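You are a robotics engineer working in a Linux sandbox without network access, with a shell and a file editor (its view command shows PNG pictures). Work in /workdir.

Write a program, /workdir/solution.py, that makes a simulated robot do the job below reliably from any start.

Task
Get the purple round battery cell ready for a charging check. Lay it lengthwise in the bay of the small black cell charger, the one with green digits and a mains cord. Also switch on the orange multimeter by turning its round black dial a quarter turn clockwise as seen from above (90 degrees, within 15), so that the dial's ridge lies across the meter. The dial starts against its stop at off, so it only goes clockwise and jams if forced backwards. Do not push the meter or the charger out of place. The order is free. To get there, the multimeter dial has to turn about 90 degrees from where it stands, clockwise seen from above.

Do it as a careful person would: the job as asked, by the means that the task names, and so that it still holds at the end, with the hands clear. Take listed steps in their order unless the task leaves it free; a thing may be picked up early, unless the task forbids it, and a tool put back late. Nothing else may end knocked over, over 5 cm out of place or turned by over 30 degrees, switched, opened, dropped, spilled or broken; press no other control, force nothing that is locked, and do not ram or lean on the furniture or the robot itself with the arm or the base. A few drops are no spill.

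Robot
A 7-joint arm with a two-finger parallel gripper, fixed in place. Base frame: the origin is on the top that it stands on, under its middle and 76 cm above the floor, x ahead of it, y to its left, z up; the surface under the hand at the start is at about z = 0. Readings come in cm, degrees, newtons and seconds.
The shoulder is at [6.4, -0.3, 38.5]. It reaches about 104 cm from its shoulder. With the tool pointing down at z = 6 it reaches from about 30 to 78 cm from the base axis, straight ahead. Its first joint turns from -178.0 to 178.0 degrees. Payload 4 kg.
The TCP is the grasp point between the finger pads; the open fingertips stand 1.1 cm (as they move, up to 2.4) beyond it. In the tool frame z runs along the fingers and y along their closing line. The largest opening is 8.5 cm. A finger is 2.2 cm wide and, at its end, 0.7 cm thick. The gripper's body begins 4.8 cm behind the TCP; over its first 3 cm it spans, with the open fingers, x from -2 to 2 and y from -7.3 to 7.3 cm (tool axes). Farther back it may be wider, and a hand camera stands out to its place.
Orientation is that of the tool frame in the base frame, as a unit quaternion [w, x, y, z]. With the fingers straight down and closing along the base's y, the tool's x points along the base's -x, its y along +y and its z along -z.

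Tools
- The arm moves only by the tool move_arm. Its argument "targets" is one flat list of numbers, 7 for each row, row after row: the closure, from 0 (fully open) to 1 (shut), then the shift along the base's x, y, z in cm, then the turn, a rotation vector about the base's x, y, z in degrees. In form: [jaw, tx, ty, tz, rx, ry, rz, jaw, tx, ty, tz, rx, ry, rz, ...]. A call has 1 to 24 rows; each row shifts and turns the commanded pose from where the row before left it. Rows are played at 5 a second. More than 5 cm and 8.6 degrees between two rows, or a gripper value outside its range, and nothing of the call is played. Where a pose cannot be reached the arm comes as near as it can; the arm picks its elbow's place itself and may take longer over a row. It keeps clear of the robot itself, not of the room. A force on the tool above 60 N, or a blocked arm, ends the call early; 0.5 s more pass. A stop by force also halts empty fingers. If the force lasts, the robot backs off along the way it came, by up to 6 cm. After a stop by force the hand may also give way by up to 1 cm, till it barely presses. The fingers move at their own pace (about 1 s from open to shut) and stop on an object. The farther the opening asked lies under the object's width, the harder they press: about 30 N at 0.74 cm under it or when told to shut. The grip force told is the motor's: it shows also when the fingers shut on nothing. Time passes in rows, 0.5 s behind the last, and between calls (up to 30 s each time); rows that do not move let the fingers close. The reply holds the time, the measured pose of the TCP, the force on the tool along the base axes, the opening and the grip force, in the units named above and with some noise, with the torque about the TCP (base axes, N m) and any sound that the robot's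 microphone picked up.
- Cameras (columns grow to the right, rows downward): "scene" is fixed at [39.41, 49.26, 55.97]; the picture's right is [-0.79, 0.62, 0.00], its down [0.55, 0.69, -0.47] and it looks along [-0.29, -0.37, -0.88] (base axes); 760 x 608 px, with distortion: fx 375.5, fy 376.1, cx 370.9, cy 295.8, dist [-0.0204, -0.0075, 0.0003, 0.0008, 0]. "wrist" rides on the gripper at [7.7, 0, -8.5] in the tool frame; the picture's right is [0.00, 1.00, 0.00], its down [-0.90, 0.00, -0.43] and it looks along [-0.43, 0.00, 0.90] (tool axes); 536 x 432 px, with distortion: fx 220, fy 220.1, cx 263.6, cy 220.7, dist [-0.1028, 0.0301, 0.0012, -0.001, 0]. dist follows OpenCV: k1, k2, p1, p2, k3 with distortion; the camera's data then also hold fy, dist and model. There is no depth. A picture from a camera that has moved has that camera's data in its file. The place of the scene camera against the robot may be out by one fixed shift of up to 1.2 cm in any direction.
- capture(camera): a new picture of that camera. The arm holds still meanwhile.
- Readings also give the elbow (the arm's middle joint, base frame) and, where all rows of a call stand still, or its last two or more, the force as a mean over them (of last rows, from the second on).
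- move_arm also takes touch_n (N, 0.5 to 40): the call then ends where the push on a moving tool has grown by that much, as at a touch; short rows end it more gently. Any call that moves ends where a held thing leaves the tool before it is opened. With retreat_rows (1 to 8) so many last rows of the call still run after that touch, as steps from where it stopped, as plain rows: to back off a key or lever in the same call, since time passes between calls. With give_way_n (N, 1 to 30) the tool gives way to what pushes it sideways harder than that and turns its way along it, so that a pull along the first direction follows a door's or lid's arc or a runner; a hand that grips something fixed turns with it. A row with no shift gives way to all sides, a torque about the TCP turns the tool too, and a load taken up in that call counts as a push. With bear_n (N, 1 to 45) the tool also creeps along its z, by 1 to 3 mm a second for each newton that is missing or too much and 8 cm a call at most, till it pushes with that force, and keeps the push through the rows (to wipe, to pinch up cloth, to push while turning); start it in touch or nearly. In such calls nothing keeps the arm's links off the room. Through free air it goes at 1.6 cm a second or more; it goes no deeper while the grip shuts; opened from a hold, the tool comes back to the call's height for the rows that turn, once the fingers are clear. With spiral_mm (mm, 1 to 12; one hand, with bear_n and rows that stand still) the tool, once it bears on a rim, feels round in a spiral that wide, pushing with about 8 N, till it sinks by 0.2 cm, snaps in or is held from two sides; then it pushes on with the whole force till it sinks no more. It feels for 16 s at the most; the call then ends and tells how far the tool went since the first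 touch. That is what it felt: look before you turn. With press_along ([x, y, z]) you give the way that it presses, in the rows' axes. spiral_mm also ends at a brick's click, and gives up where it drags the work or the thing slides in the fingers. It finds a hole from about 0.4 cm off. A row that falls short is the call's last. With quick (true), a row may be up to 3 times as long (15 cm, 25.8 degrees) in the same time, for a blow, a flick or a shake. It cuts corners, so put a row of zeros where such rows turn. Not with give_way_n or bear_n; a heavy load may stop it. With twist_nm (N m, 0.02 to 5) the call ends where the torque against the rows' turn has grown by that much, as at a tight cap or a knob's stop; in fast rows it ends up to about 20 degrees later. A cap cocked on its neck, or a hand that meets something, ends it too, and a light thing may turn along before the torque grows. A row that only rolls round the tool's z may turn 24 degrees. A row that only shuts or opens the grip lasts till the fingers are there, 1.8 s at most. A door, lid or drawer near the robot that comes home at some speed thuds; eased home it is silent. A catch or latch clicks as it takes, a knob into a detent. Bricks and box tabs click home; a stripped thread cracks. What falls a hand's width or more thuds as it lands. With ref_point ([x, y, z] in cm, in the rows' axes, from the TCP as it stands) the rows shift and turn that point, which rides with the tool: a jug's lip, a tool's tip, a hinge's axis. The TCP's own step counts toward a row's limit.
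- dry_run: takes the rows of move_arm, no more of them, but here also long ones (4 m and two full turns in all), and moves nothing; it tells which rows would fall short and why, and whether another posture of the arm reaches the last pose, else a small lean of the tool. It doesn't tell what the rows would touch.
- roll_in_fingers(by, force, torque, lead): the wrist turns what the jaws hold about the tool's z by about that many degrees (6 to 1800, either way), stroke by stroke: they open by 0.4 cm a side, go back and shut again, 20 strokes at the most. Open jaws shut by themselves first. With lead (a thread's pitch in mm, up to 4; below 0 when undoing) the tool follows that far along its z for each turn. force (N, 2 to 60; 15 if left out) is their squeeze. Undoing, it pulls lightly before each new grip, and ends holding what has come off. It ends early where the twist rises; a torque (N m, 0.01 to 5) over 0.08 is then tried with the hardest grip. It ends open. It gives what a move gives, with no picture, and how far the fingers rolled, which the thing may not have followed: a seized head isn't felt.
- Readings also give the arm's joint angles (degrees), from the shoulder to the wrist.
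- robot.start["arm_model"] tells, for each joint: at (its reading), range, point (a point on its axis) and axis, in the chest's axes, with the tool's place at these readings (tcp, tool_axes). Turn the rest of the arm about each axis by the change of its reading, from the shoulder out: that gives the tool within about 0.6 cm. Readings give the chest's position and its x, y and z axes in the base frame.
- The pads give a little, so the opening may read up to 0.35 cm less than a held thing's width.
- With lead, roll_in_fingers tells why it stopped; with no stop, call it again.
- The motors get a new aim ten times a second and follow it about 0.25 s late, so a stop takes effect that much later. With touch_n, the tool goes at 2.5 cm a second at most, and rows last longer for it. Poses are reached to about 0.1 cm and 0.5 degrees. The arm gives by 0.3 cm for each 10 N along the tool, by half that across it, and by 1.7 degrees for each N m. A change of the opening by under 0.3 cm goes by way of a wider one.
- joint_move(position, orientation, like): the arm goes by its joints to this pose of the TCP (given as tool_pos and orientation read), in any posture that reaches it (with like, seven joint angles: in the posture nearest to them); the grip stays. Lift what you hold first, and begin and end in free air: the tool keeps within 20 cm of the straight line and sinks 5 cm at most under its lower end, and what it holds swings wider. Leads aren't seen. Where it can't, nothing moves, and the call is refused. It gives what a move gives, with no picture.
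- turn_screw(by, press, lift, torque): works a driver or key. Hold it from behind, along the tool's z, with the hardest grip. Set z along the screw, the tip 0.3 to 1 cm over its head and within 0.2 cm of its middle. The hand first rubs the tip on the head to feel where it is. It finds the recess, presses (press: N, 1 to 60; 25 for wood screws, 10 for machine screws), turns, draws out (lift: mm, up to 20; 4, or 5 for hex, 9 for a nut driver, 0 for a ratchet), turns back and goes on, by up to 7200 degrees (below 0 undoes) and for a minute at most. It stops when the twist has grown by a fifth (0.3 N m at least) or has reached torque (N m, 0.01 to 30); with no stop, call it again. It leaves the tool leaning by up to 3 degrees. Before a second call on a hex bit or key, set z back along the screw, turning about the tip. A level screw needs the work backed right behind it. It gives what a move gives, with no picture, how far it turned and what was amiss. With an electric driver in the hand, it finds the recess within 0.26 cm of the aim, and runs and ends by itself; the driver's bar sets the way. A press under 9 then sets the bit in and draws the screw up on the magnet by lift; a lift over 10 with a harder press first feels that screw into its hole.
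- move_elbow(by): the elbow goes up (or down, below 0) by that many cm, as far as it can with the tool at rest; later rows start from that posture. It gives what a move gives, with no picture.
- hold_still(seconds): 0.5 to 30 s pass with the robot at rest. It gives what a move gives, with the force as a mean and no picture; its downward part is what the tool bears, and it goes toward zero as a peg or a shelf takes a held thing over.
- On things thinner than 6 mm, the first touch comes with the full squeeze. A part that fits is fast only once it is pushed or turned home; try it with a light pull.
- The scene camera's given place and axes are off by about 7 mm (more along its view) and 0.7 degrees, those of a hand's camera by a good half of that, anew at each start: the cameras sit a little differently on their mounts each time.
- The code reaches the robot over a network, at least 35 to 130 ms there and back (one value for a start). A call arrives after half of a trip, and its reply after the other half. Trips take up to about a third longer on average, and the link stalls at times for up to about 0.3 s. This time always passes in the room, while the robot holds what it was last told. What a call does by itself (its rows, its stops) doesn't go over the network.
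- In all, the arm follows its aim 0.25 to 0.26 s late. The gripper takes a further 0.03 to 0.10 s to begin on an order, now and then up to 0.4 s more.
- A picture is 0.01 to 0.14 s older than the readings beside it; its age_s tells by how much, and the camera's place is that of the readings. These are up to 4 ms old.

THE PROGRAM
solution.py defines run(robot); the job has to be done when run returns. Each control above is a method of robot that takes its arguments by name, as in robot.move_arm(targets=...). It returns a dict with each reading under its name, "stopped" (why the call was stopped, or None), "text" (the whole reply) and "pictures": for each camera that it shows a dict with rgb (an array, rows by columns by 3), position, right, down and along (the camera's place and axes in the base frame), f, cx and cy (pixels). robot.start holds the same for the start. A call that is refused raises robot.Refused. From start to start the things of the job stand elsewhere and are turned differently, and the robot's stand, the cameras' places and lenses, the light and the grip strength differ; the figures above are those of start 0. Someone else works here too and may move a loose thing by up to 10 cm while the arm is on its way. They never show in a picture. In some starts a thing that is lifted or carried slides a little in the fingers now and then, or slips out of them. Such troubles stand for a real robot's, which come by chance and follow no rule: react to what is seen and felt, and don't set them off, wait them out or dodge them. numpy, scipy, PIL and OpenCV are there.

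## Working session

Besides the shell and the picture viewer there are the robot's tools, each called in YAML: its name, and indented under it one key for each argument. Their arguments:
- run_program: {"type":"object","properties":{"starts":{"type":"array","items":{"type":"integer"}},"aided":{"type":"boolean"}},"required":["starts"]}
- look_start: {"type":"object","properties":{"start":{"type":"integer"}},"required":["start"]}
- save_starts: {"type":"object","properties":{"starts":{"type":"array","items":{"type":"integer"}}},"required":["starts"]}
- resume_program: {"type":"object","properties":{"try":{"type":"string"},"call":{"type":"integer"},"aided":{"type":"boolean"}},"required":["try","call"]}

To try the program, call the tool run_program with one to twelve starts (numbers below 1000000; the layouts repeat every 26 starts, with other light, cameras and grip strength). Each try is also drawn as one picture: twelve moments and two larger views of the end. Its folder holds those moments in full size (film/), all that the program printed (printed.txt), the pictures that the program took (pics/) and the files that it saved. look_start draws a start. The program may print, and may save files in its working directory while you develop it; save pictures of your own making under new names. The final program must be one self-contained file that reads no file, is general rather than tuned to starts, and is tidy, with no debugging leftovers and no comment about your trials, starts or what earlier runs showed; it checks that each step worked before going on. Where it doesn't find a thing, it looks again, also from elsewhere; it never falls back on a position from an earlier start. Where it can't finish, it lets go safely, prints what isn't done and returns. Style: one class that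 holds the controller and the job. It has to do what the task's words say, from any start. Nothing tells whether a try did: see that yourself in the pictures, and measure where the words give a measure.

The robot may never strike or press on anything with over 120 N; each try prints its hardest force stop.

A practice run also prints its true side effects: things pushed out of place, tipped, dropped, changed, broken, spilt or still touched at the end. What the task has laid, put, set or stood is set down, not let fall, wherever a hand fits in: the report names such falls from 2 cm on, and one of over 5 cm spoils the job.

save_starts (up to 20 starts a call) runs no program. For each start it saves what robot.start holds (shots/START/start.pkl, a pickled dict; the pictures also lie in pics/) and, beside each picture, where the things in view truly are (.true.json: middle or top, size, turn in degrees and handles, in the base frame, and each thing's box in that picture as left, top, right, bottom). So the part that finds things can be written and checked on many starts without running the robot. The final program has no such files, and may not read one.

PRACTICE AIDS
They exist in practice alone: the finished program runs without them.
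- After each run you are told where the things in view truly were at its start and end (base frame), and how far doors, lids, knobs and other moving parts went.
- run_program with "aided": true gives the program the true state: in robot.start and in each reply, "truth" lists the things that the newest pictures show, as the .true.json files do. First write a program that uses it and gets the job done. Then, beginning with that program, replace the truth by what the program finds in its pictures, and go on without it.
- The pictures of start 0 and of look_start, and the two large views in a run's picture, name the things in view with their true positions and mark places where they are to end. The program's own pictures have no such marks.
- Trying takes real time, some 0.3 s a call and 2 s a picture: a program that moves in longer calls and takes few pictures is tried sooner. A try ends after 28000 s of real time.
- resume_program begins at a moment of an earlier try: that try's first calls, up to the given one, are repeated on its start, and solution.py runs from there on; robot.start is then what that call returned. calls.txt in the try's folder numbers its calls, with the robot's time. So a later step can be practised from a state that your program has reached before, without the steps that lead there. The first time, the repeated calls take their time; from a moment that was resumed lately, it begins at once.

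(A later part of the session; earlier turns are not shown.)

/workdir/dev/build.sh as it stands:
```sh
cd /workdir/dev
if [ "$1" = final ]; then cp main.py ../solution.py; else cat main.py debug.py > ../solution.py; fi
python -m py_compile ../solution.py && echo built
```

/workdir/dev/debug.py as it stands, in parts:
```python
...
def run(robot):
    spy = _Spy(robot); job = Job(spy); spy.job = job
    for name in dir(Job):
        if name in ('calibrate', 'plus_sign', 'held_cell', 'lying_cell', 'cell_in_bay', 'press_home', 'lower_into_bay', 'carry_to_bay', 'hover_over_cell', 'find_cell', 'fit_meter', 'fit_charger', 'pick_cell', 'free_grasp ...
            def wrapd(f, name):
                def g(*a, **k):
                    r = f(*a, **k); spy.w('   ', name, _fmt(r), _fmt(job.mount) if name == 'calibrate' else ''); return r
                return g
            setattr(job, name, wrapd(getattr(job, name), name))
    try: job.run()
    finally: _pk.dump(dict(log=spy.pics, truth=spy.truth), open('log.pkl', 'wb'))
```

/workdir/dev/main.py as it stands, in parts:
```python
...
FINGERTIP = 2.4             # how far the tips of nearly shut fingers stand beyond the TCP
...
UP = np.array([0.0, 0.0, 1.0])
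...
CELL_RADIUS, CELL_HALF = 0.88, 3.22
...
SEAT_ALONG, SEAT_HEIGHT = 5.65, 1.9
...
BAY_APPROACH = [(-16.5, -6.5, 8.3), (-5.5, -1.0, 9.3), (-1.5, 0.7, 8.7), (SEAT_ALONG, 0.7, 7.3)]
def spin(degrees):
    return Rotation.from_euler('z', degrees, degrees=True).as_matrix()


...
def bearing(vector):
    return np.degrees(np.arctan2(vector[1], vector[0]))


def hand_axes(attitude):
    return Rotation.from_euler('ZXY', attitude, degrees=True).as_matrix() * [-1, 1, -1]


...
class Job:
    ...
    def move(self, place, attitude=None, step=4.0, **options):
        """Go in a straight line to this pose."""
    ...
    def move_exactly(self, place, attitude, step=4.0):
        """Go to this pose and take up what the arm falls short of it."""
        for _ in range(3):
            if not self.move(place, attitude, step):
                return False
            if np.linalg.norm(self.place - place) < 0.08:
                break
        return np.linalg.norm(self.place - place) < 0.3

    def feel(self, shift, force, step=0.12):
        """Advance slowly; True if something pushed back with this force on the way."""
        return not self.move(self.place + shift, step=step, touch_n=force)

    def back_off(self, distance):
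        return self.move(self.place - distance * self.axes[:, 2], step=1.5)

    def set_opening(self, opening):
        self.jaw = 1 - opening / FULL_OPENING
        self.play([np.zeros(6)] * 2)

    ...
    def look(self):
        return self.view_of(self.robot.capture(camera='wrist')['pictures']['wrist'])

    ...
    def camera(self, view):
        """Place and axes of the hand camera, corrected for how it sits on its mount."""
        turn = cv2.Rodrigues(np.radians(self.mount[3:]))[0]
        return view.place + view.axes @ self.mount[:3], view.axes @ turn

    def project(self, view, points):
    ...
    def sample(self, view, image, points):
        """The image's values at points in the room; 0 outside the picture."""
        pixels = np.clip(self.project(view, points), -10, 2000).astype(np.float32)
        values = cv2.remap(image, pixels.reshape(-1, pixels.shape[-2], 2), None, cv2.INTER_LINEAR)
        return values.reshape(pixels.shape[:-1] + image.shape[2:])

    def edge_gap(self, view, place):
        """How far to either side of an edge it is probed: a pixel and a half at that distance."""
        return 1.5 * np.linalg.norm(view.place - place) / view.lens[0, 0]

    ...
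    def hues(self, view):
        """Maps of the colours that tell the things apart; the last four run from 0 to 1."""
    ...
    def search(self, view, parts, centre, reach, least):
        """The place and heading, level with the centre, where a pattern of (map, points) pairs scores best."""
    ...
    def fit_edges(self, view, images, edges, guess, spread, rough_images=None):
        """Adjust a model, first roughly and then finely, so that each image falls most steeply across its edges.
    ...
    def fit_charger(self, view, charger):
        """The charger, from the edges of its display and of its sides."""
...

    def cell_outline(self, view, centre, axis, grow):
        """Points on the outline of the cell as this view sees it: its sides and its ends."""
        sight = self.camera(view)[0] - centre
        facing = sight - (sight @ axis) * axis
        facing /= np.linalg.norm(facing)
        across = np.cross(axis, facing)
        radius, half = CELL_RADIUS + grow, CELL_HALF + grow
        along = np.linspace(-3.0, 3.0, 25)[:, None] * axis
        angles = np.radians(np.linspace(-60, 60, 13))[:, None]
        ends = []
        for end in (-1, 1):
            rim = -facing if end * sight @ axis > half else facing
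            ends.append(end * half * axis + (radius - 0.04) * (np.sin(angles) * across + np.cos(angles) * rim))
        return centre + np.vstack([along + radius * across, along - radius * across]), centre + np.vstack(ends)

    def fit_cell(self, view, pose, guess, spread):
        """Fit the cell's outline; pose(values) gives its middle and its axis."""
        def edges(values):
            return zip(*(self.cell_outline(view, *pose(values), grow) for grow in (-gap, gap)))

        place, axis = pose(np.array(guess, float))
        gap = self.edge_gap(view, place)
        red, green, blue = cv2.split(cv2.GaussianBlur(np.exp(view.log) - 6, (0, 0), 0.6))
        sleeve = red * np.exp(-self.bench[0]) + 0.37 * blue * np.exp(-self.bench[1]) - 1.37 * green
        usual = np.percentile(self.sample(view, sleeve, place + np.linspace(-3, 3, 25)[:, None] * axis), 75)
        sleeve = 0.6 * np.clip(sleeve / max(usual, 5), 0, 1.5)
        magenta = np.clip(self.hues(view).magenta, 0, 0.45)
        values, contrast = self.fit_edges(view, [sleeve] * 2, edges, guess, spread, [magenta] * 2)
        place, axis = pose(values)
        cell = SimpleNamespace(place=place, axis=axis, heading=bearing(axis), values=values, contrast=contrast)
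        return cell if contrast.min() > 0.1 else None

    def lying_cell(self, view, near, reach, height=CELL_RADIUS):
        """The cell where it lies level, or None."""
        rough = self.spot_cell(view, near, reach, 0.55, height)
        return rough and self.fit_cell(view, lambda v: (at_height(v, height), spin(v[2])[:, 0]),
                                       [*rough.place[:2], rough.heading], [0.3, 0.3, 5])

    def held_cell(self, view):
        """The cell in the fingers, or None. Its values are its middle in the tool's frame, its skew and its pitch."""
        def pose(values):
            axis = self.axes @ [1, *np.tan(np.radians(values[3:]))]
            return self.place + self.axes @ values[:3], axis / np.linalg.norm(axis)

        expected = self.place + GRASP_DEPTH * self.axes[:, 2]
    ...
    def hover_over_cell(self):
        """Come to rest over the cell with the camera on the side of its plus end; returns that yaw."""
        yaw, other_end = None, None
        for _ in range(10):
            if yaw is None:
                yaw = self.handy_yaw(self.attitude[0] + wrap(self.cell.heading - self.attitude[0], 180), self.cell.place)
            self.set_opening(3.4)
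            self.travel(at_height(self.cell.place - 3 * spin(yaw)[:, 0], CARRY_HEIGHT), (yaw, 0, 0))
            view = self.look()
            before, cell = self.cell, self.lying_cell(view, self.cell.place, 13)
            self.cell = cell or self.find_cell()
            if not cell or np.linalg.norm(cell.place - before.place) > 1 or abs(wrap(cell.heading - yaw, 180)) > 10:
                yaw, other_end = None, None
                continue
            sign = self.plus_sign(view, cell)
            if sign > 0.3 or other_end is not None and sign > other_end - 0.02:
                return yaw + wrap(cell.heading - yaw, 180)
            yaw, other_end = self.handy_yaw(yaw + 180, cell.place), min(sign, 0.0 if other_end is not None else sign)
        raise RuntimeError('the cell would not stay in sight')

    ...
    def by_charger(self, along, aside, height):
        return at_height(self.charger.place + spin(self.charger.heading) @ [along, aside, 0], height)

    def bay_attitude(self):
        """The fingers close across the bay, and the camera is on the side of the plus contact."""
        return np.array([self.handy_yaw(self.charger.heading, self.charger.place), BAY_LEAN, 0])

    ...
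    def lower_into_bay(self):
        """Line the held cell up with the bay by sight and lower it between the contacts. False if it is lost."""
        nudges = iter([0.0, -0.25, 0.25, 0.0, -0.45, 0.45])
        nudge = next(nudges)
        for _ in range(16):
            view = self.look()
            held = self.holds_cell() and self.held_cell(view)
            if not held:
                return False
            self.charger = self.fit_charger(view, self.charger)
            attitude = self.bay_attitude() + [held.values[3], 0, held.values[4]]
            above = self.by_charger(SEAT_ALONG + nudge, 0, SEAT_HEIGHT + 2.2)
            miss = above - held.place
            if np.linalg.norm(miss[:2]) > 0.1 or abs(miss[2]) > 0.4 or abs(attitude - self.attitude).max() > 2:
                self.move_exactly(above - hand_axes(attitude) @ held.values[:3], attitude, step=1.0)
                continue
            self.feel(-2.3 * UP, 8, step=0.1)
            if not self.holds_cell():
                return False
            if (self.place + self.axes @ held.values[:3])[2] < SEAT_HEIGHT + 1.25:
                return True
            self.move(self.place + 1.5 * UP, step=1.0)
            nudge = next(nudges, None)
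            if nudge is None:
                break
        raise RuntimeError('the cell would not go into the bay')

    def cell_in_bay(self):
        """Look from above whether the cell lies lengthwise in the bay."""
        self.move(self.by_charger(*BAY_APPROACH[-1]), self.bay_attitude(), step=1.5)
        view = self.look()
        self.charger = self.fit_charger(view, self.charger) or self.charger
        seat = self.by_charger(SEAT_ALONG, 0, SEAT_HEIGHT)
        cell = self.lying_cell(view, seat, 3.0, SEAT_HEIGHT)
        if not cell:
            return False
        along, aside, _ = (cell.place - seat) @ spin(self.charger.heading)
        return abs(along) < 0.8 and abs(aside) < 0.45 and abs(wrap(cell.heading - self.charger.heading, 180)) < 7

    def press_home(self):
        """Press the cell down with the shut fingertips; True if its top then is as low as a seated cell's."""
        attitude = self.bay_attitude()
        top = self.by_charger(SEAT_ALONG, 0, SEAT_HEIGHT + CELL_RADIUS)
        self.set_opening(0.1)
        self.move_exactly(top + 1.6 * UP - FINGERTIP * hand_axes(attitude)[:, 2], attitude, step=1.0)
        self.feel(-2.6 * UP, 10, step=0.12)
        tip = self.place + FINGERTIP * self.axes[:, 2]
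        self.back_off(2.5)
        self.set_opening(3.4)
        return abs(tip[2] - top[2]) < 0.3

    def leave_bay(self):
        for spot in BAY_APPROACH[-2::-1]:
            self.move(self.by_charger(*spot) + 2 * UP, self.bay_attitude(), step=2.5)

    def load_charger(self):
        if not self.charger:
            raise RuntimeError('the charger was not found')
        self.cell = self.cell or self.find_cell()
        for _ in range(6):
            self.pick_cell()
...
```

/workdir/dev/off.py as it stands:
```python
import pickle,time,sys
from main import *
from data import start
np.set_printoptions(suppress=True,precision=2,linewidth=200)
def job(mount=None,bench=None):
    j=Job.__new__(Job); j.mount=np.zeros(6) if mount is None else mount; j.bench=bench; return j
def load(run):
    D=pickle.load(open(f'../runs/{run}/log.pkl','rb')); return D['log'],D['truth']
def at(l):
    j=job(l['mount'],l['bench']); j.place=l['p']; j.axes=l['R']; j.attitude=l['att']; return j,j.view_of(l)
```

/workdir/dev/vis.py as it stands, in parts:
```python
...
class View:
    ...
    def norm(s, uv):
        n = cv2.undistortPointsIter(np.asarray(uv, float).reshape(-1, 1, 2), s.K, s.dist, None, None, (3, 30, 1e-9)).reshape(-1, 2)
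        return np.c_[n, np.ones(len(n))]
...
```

View /workdir/dev/s1.png

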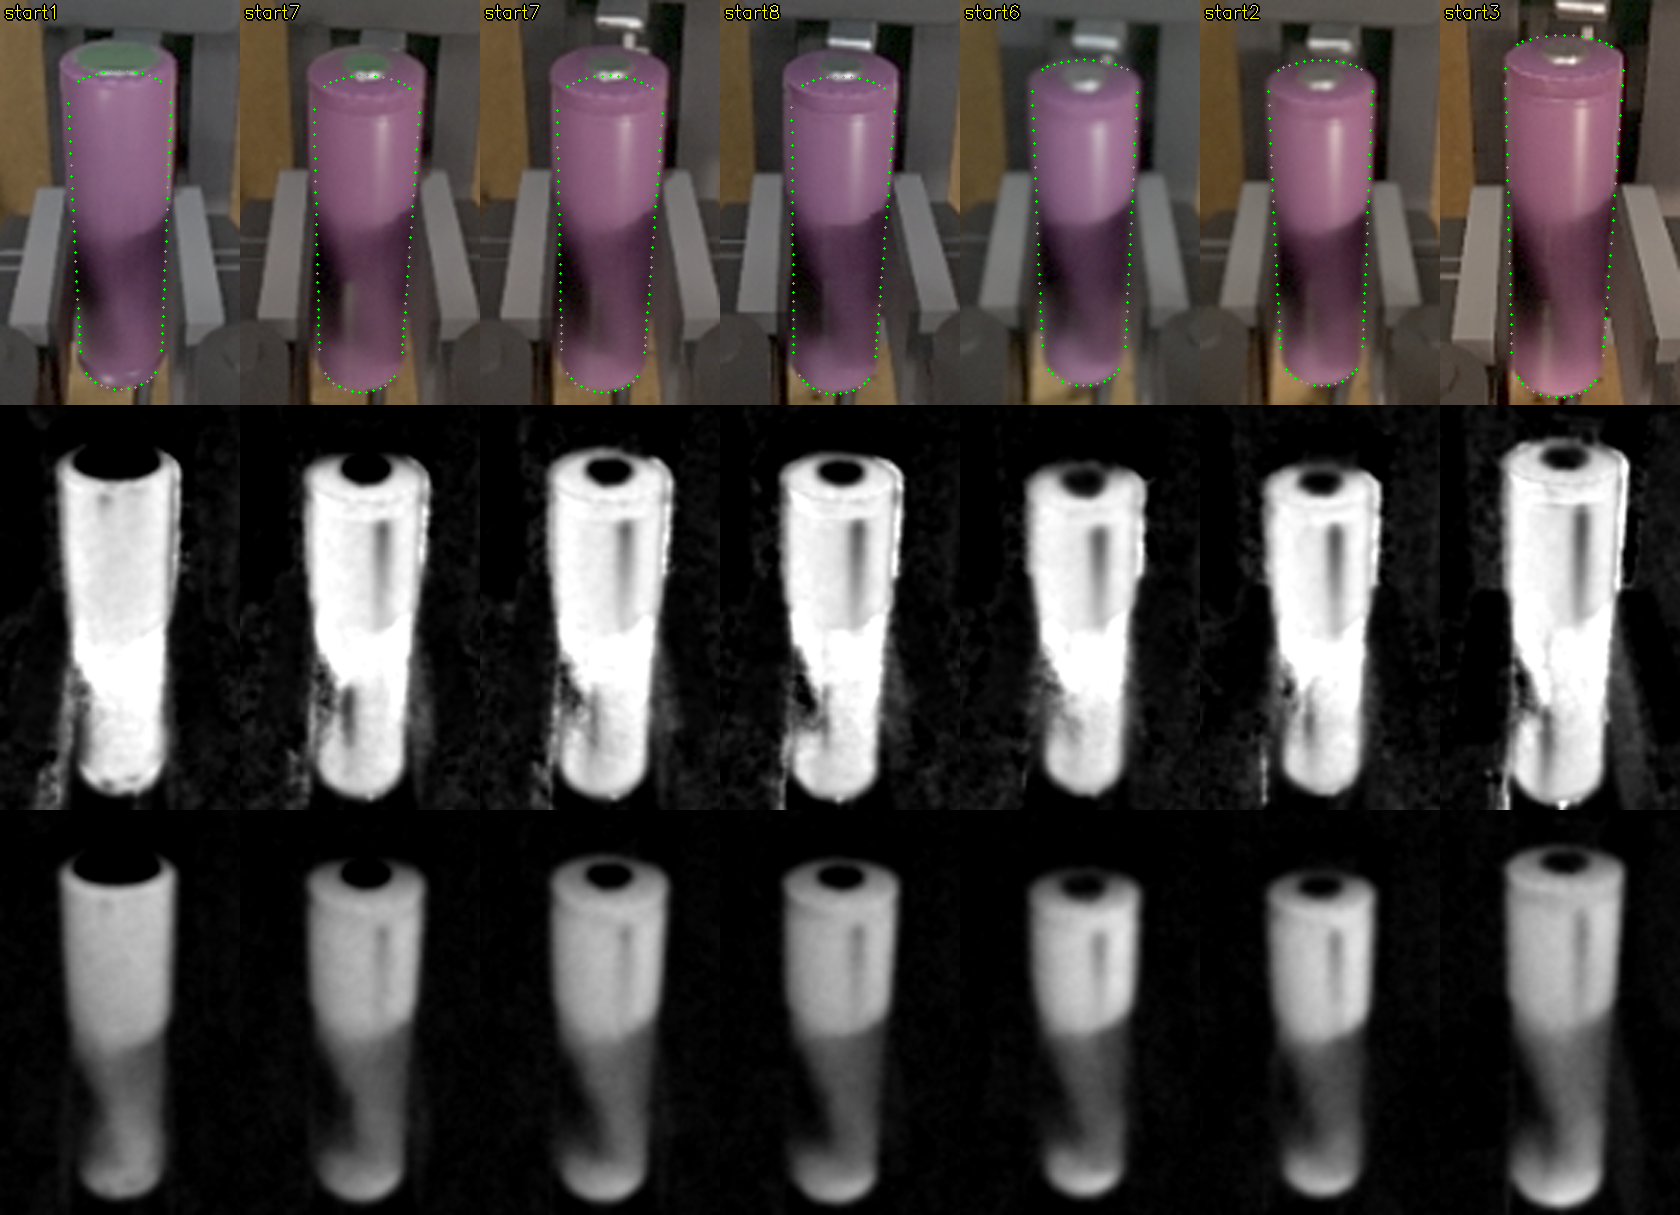

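```bash
cd /workdir/dev; python - <<'EOF'
s=open('main.py').read()
a=s.index("    def cell_outline("); b=s.index("    def lying_cell(")
s=s[:a]+'''    def cell_outline(self, view, centre, axis, grow):
        """Points on the cell's outline in this view: its sides, and its ends clear of the metal poles."""
        sight = self.camera(view)[0] - centre
        facing = sight - (sight @ axis) * axis
        facing /= np.linalg.norm(facing)
        across = np.cross(axis, facing)
        radius, half = CELL_RADIUS + grow, CELL_HALF + grow
        along = np.linspace(-3.0, 3.0, 25)[:, None] * axis
        ends = []
        for end in (-1, 1):
            face_seen = end * sight @ axis > CELL_HALF
            angles = np.linspace(32, 64, 6) if face_seen else np.linspace(5, 60, 6)
            angles = np.radians(np.r_[-angles, angles])[:, None]
            rim = np.sin(angles) * across + np.cos(angles) * (-facing if face_seen else facing)
            ends.append(end * half * axis + (radius - 0.02) * rim)
        return centre + np.vstack([along + radius * across, along - radius * across]), centre + np.vstack(ends)

    def fit_cell(self, view, pose, guess, spread):
        """Fit the cell's outline; pose(values) gives its middle and its axis."""
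        def edges(values):
            return zip(*(self.cell_outline(view, *pose(values), grow) for grow in (-gap, gap)))

        def hull(pixels):
            return cv2.fillConvexPoly(np.zeros_like(sleeve), cv2.convexHull(np.round(pixels).astype(np.int32)), 1)

        place, axis = pose(np.array(guess, float))
        gap = self.edge_gap(view, place)
        red, green, blue = cv2.split(cv2.GaussianBlur(np.exp(view.log) - 6, (0, 0), 0.6))
        sleeve = red * np.exp(-self.bench[0]) + 0.37 * blue * np.exp(-self.bench[1]) - 1.37 * green
        sleeve /= max(5, np.percentile(self.sample(view, sleeve, place + np.linspace(-3, 3, 25)[:, None] * axis), 75))
        nearby = hull(self.project(view, np.vstack(self.cell_outline(view, place, axis, 0.9))))
        purple = np.argwhere(nearby * self.hues(view).purple * (sleeve > 0.2) > 0.5)[:, ::-1]
        if len(purple) < 30:
            return None
        values, contrast = self.fit_edges(view, [0.6 * np.clip(sleeve, 0, 1.5)] * 2, edges, guess, spread,
                                          [0.5 * hull(purple)] * 2)
        place, axis = pose(values)
        cell = SimpleNamespace(place=place, axis=axis, heading=bearing(axis), values=values, contrast=contrast)
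        return cell if contrast.min() > 0.1 else None

'''+s[b:]
open('main.py','w').write(s)
EOF
python t4.py 011 012
```

```text
011_start0
  held 6 mean [ 0.08 -0.01 -0.14 -0.03 -1.49  0.18  0.35] sd [0.04 0.02 0.07 0.07 0.67 0.   0.01]
   hov+ 1 mean [-0.07  0.09  0.41  0.33  0.27  0.52] max [0.07 0.09 0.41]
   low  1 mean [-0.05  0.06  0.08  0.27  0.29  0.55] max [0.05 0.06 0.08]
011_start3
  held 4 mean [ 0.09 -0.07 -0.13 -0.14 -1.38  0.23  0.44] sd [0.04 0.01 0.06 0.17 0.74 0.   0.02]
   hov+ 1 mean [-0.08  0.02  0.33  0.36  0.28  0.62] max [0.08 0.02 0.33]
   low  1 mean [-0.1   0.03  0.52  0.31  0.29  0.66] max [0.1  0.03 0.52]
012_start1
  held 12 mean [ 0.15 -0.05 -0.14  0.05 -0.22  0.22  0.22] sd [0.04 0.03 0.06 0.19 0.45 0.   0.02]
   hov- 5 mean [ 0.1  -0.05  0.47  0.33  0.23  0.13] max [0.14 0.06 0.6 ]
   low  5 mean [ 0.09 -0.06  0.2   0.2   0.23  0.1 ] max [0.1  0.08 0.32]
012_start2
  held 3 mean [-0.08  0.01 -0.12  0.01 -1.57  0.18  0.33] sd [0.03 0.04 0.03 0.16 0.29 0.   0.01]
   hov+ 2 mean [-0.08 -0.08  0.11  0.36  0.3   0.52] max [0.1  0.09 0.38]
   low  1 mean [-0.03 -0.08  0.3   0.26  0.25  0.5 ] max [0.03 0.08 0.3 ]
012_start4
  held 2 mean [-0.06  0.13 -0.06  0.03 -1.3   0.21  0.39] sd [0.03 0.01 0.02 0.07 0.16 0.01 0.01]
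   hov+ 1 mean [ 0.   -0.03  0.11  0.36  0.3   0.52] max [0.   0.03 0.11]
   hov- 1 mean [0.07 0.03 0.29 0.36 0.28 0.06] max [0.07 0.03 0.29]
   low  1 mean [ 0.01 -0.    0.08  0.22  0.39  0.54] max [0.01 0.   0.08]
012_start6
  held 12 mean [-0.08  0.06 -0.1  -0.08 -1.27  0.17  0.31] sd [0.05 0.03 0.05 0.16 0.31 0.   0.01]
   hov+ 1 mean [-0.03  0.08 -0.45  0.34  0.31  0.6 ] max [0.03 0.08 0.45]
   hov- 1 mean [-0.03 -0.05  0.07  0.34  0.23  0.04] max [0.03 0.05 0.07]
   low  1 mean [-0.04  0.07 -0.32  0.3   0.34  0.63] max [0.04 0.07 0.32]
012_start7
  held 14 mean [-0.03  0.02 -0.11 -0.04 -1.25  0.2   0.34] sd [0.05 0.03 0.08 0.17 0.7  0.   0.02]
   hov+ 1 mean [-0.2  -0.06 -0.4   0.35  0.28  0.51] max [0.2  0.06 0.4 ]
   low  1 mean [-0.16 -0.03 -0.5   0.24  0.25  0.53] max [0.16 0.03 0.5 ]
012_start8
  held 10 mean [-0.06 -0.12 -0.06 -0.03 -1.51  0.21  0.39] sd [0.05 0.03 0.07 0.17 0.74 0.01 0.02]
   hov+ 1 mean [-0.14 -0.1   0.34  0.37  0.34  0.56] max [0.14 0.1  0.34]
   low  1 mean [-0.17 -0.12  0.37  0.33  0.44  0.61] max [0.17 0.12 0.37]
```

```bash
cd /workdir/dev; python - <<'EOF'
s=open('main.py').read()
a=s.index("    def cell_in_bay("); b=s.index("    def leave_bay(")
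s=s[:a]+'''    def cell_in_bay(self):
        """Look from above whether the cell lies lengthwise in the bay, seated or not."""
        self.set_opening(3.4)
        self.move(self.by_charger(*BAY_APPROACH[-1]), self.bay_attitude(), step=1.5)
        view = self.look()
        self.charger = self.fit_charger(view, self.charger) or self.charger
        seat, turn = self.by_charger(SEAT_ALONG, 0, SEAT_HEIGHT), spin(self.charger.heading)
        cell = self.fit_cell(view, lambda v: (seat + turn @ v[:3], turn @ direction(*v[3:])),
                             [0, 0, 0.4, 0, 0], [0.2, 0.2, 0.4, 3, 2])
        return cell is not None and all(abs(cell.values) < [0.7, 0.6, 1.6, 8, 16])

    def press_cell(self, along):
        """Press on the cell with the shut fingertips; returns how far its top then is above a seated cell's."""
        attitude = self.bay_attitude()
        top = self.by_charger(SEAT_ALONG + along, 0, SEAT_HEIGHT + CELL_RADIUS)
        self.set_opening(0.1)
        self.move_exactly(top + 2.0 * UP - FINGERTIP * hand_axes(attitude)[:, 2], attitude, step=1.0)
        self.feel(-3.0 * UP, 10, step=0.15)
        tip = self.place + FINGERTIP * self.axes[:, 2]
        self.back_off(2.5)
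        return tip[2] - top[2]

    def seat_cell(self):
        """Press a cell that lies in the bay down between the contacts; True once it is seen and felt to be home."""
        for presses in ([0], [1.8, -1.8, 0], [-1.8, 1.8, 0]):
            if not self.cell_in_bay():
                return False
            proud = [self.press_cell(along) for along in presses][-1]
            if abs(proud) < 0.25:
                return self.cell_in_bay()
        return False

'''+s[b:]
s=s.replace("""                self.set_opening(3.4)
                done = self.cell_in_bay() and (self.press_home() or self.press_home()) and self.cell_in_bay()
""","""                done = self.seat_cell()
""")
s=s.replace('''            axis = self.axes @ [1, *np.tan(np.radians(values[3:]))]
            return self.place + self.axes @ values[:3], axis / np.linalg.norm(axis)
''','''            return self.place + self.axes @ values[:3], self.axes @ direction(*values[3:])
''')
s=s.replace('''def hand_axes(''','''def direction(heading, rise):
    return spin(heading) @ [np.cos(np.radians(rise)), 0, np.sin(np.radians(rise))]


def hand_axes(''')
s=s.replace("attitude = self.bay_attitude() + [held.values[3], 0, held.values[4]]","pitch = held.values[4] if abs(held.values[4]) > 4 else 0\n            attitude = self.bay_attitude() + [0, 0, pitch]")
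s=s.replace("if np.linalg.norm(miss[:2]) > 0.1 or abs(miss[2]) > 0.4 or abs(attitude - self.attitude).max() > 2:","if np.linalg.norm(miss[:2]) > 0.14 or abs(miss[2]) > 0.4 or abs(attitude - self.attitude).max() > 3:")
s=s.replace("if np.linalg.norm(self.place - place) < 0.08:","if np.linalg.norm(self.place - place) < 0.12:")
open('main.py','w').write(s)
s=open('debug.py').read()
s=s.replace("'press_home',","'press_cell', 'seat_cell', 'fit_cell',").replace(" 'held_cell', 'lying_cell',","")
open('debug.py','w').write(s)
EOF
cat > summ.py <<'EOF'
import sys,glob,re,os
import numpy as np
for a in sys.argv[1:]:
  for d in sorted(glob.glob(f'/workdir/runs/{a}*'),key=lambda p:int(p.split('start')[-1].split('_')[0])):
    if not os.path.exists(d+'/log.txt'): continue
    t=open(d+'/log.txt').read().split('\n'); out=[]; last=None; lastc=None
    for l in t:
        m=re.search(r' cell \[(.*)\]',l); n=l.split()[0] if l else ''
        pos=re.search(r't [\d.]+ (\[.*?\])',l)
        if m:
            v=np.array(eval(m.group(1)))
            if last is None: out.append(f'grip{v.round(1).tolist()}@{pos.group(1)}'); last=v
            elif np.linalg.norm(v-last)>0.2: out.append(f'SLIDE{n}{v.round(1).tolist()}@{pos.group(1)}'); last=v
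        elif ' move_' in l and ' w ' in l and float(l.split(' w ')[1].split()[0])>2.2: last=None
        m=re.search(r'capture pic\d+ (\[.*?\]) (\S+)',l)
        if m:
            c=np.array(eval(m.group(1)))
            if c[2]<1.2 and (lastc is None or np.linalg.norm(c-lastc)>0.4): out.append(f'cell{c[:2].tolist()}{float(m.group(2)):.0f}'); lastc=c
        if 'STOP' in l and 'changed by' not in l: out.append(f'{n}STOP@{pos.group(1)}'+l.split('STOP')[1][:60])
        elif 'STOP' in l and "'touch_n': 8" in l: out.append('ins'+str(eval(pos.group(1))[2]))
        for k in ('plus_sign','press_cell','seat_cell','cell_in_bay'):
            if l.strip().startswith(k): out.append(k[:5]+'='+l.split()[1])
        if 'thud' in l: out.append('thud')
    print(d.split('/')[-1],' '.join(out).replace(', ',','))
EOF
sh build.sh
```

```text
built
```

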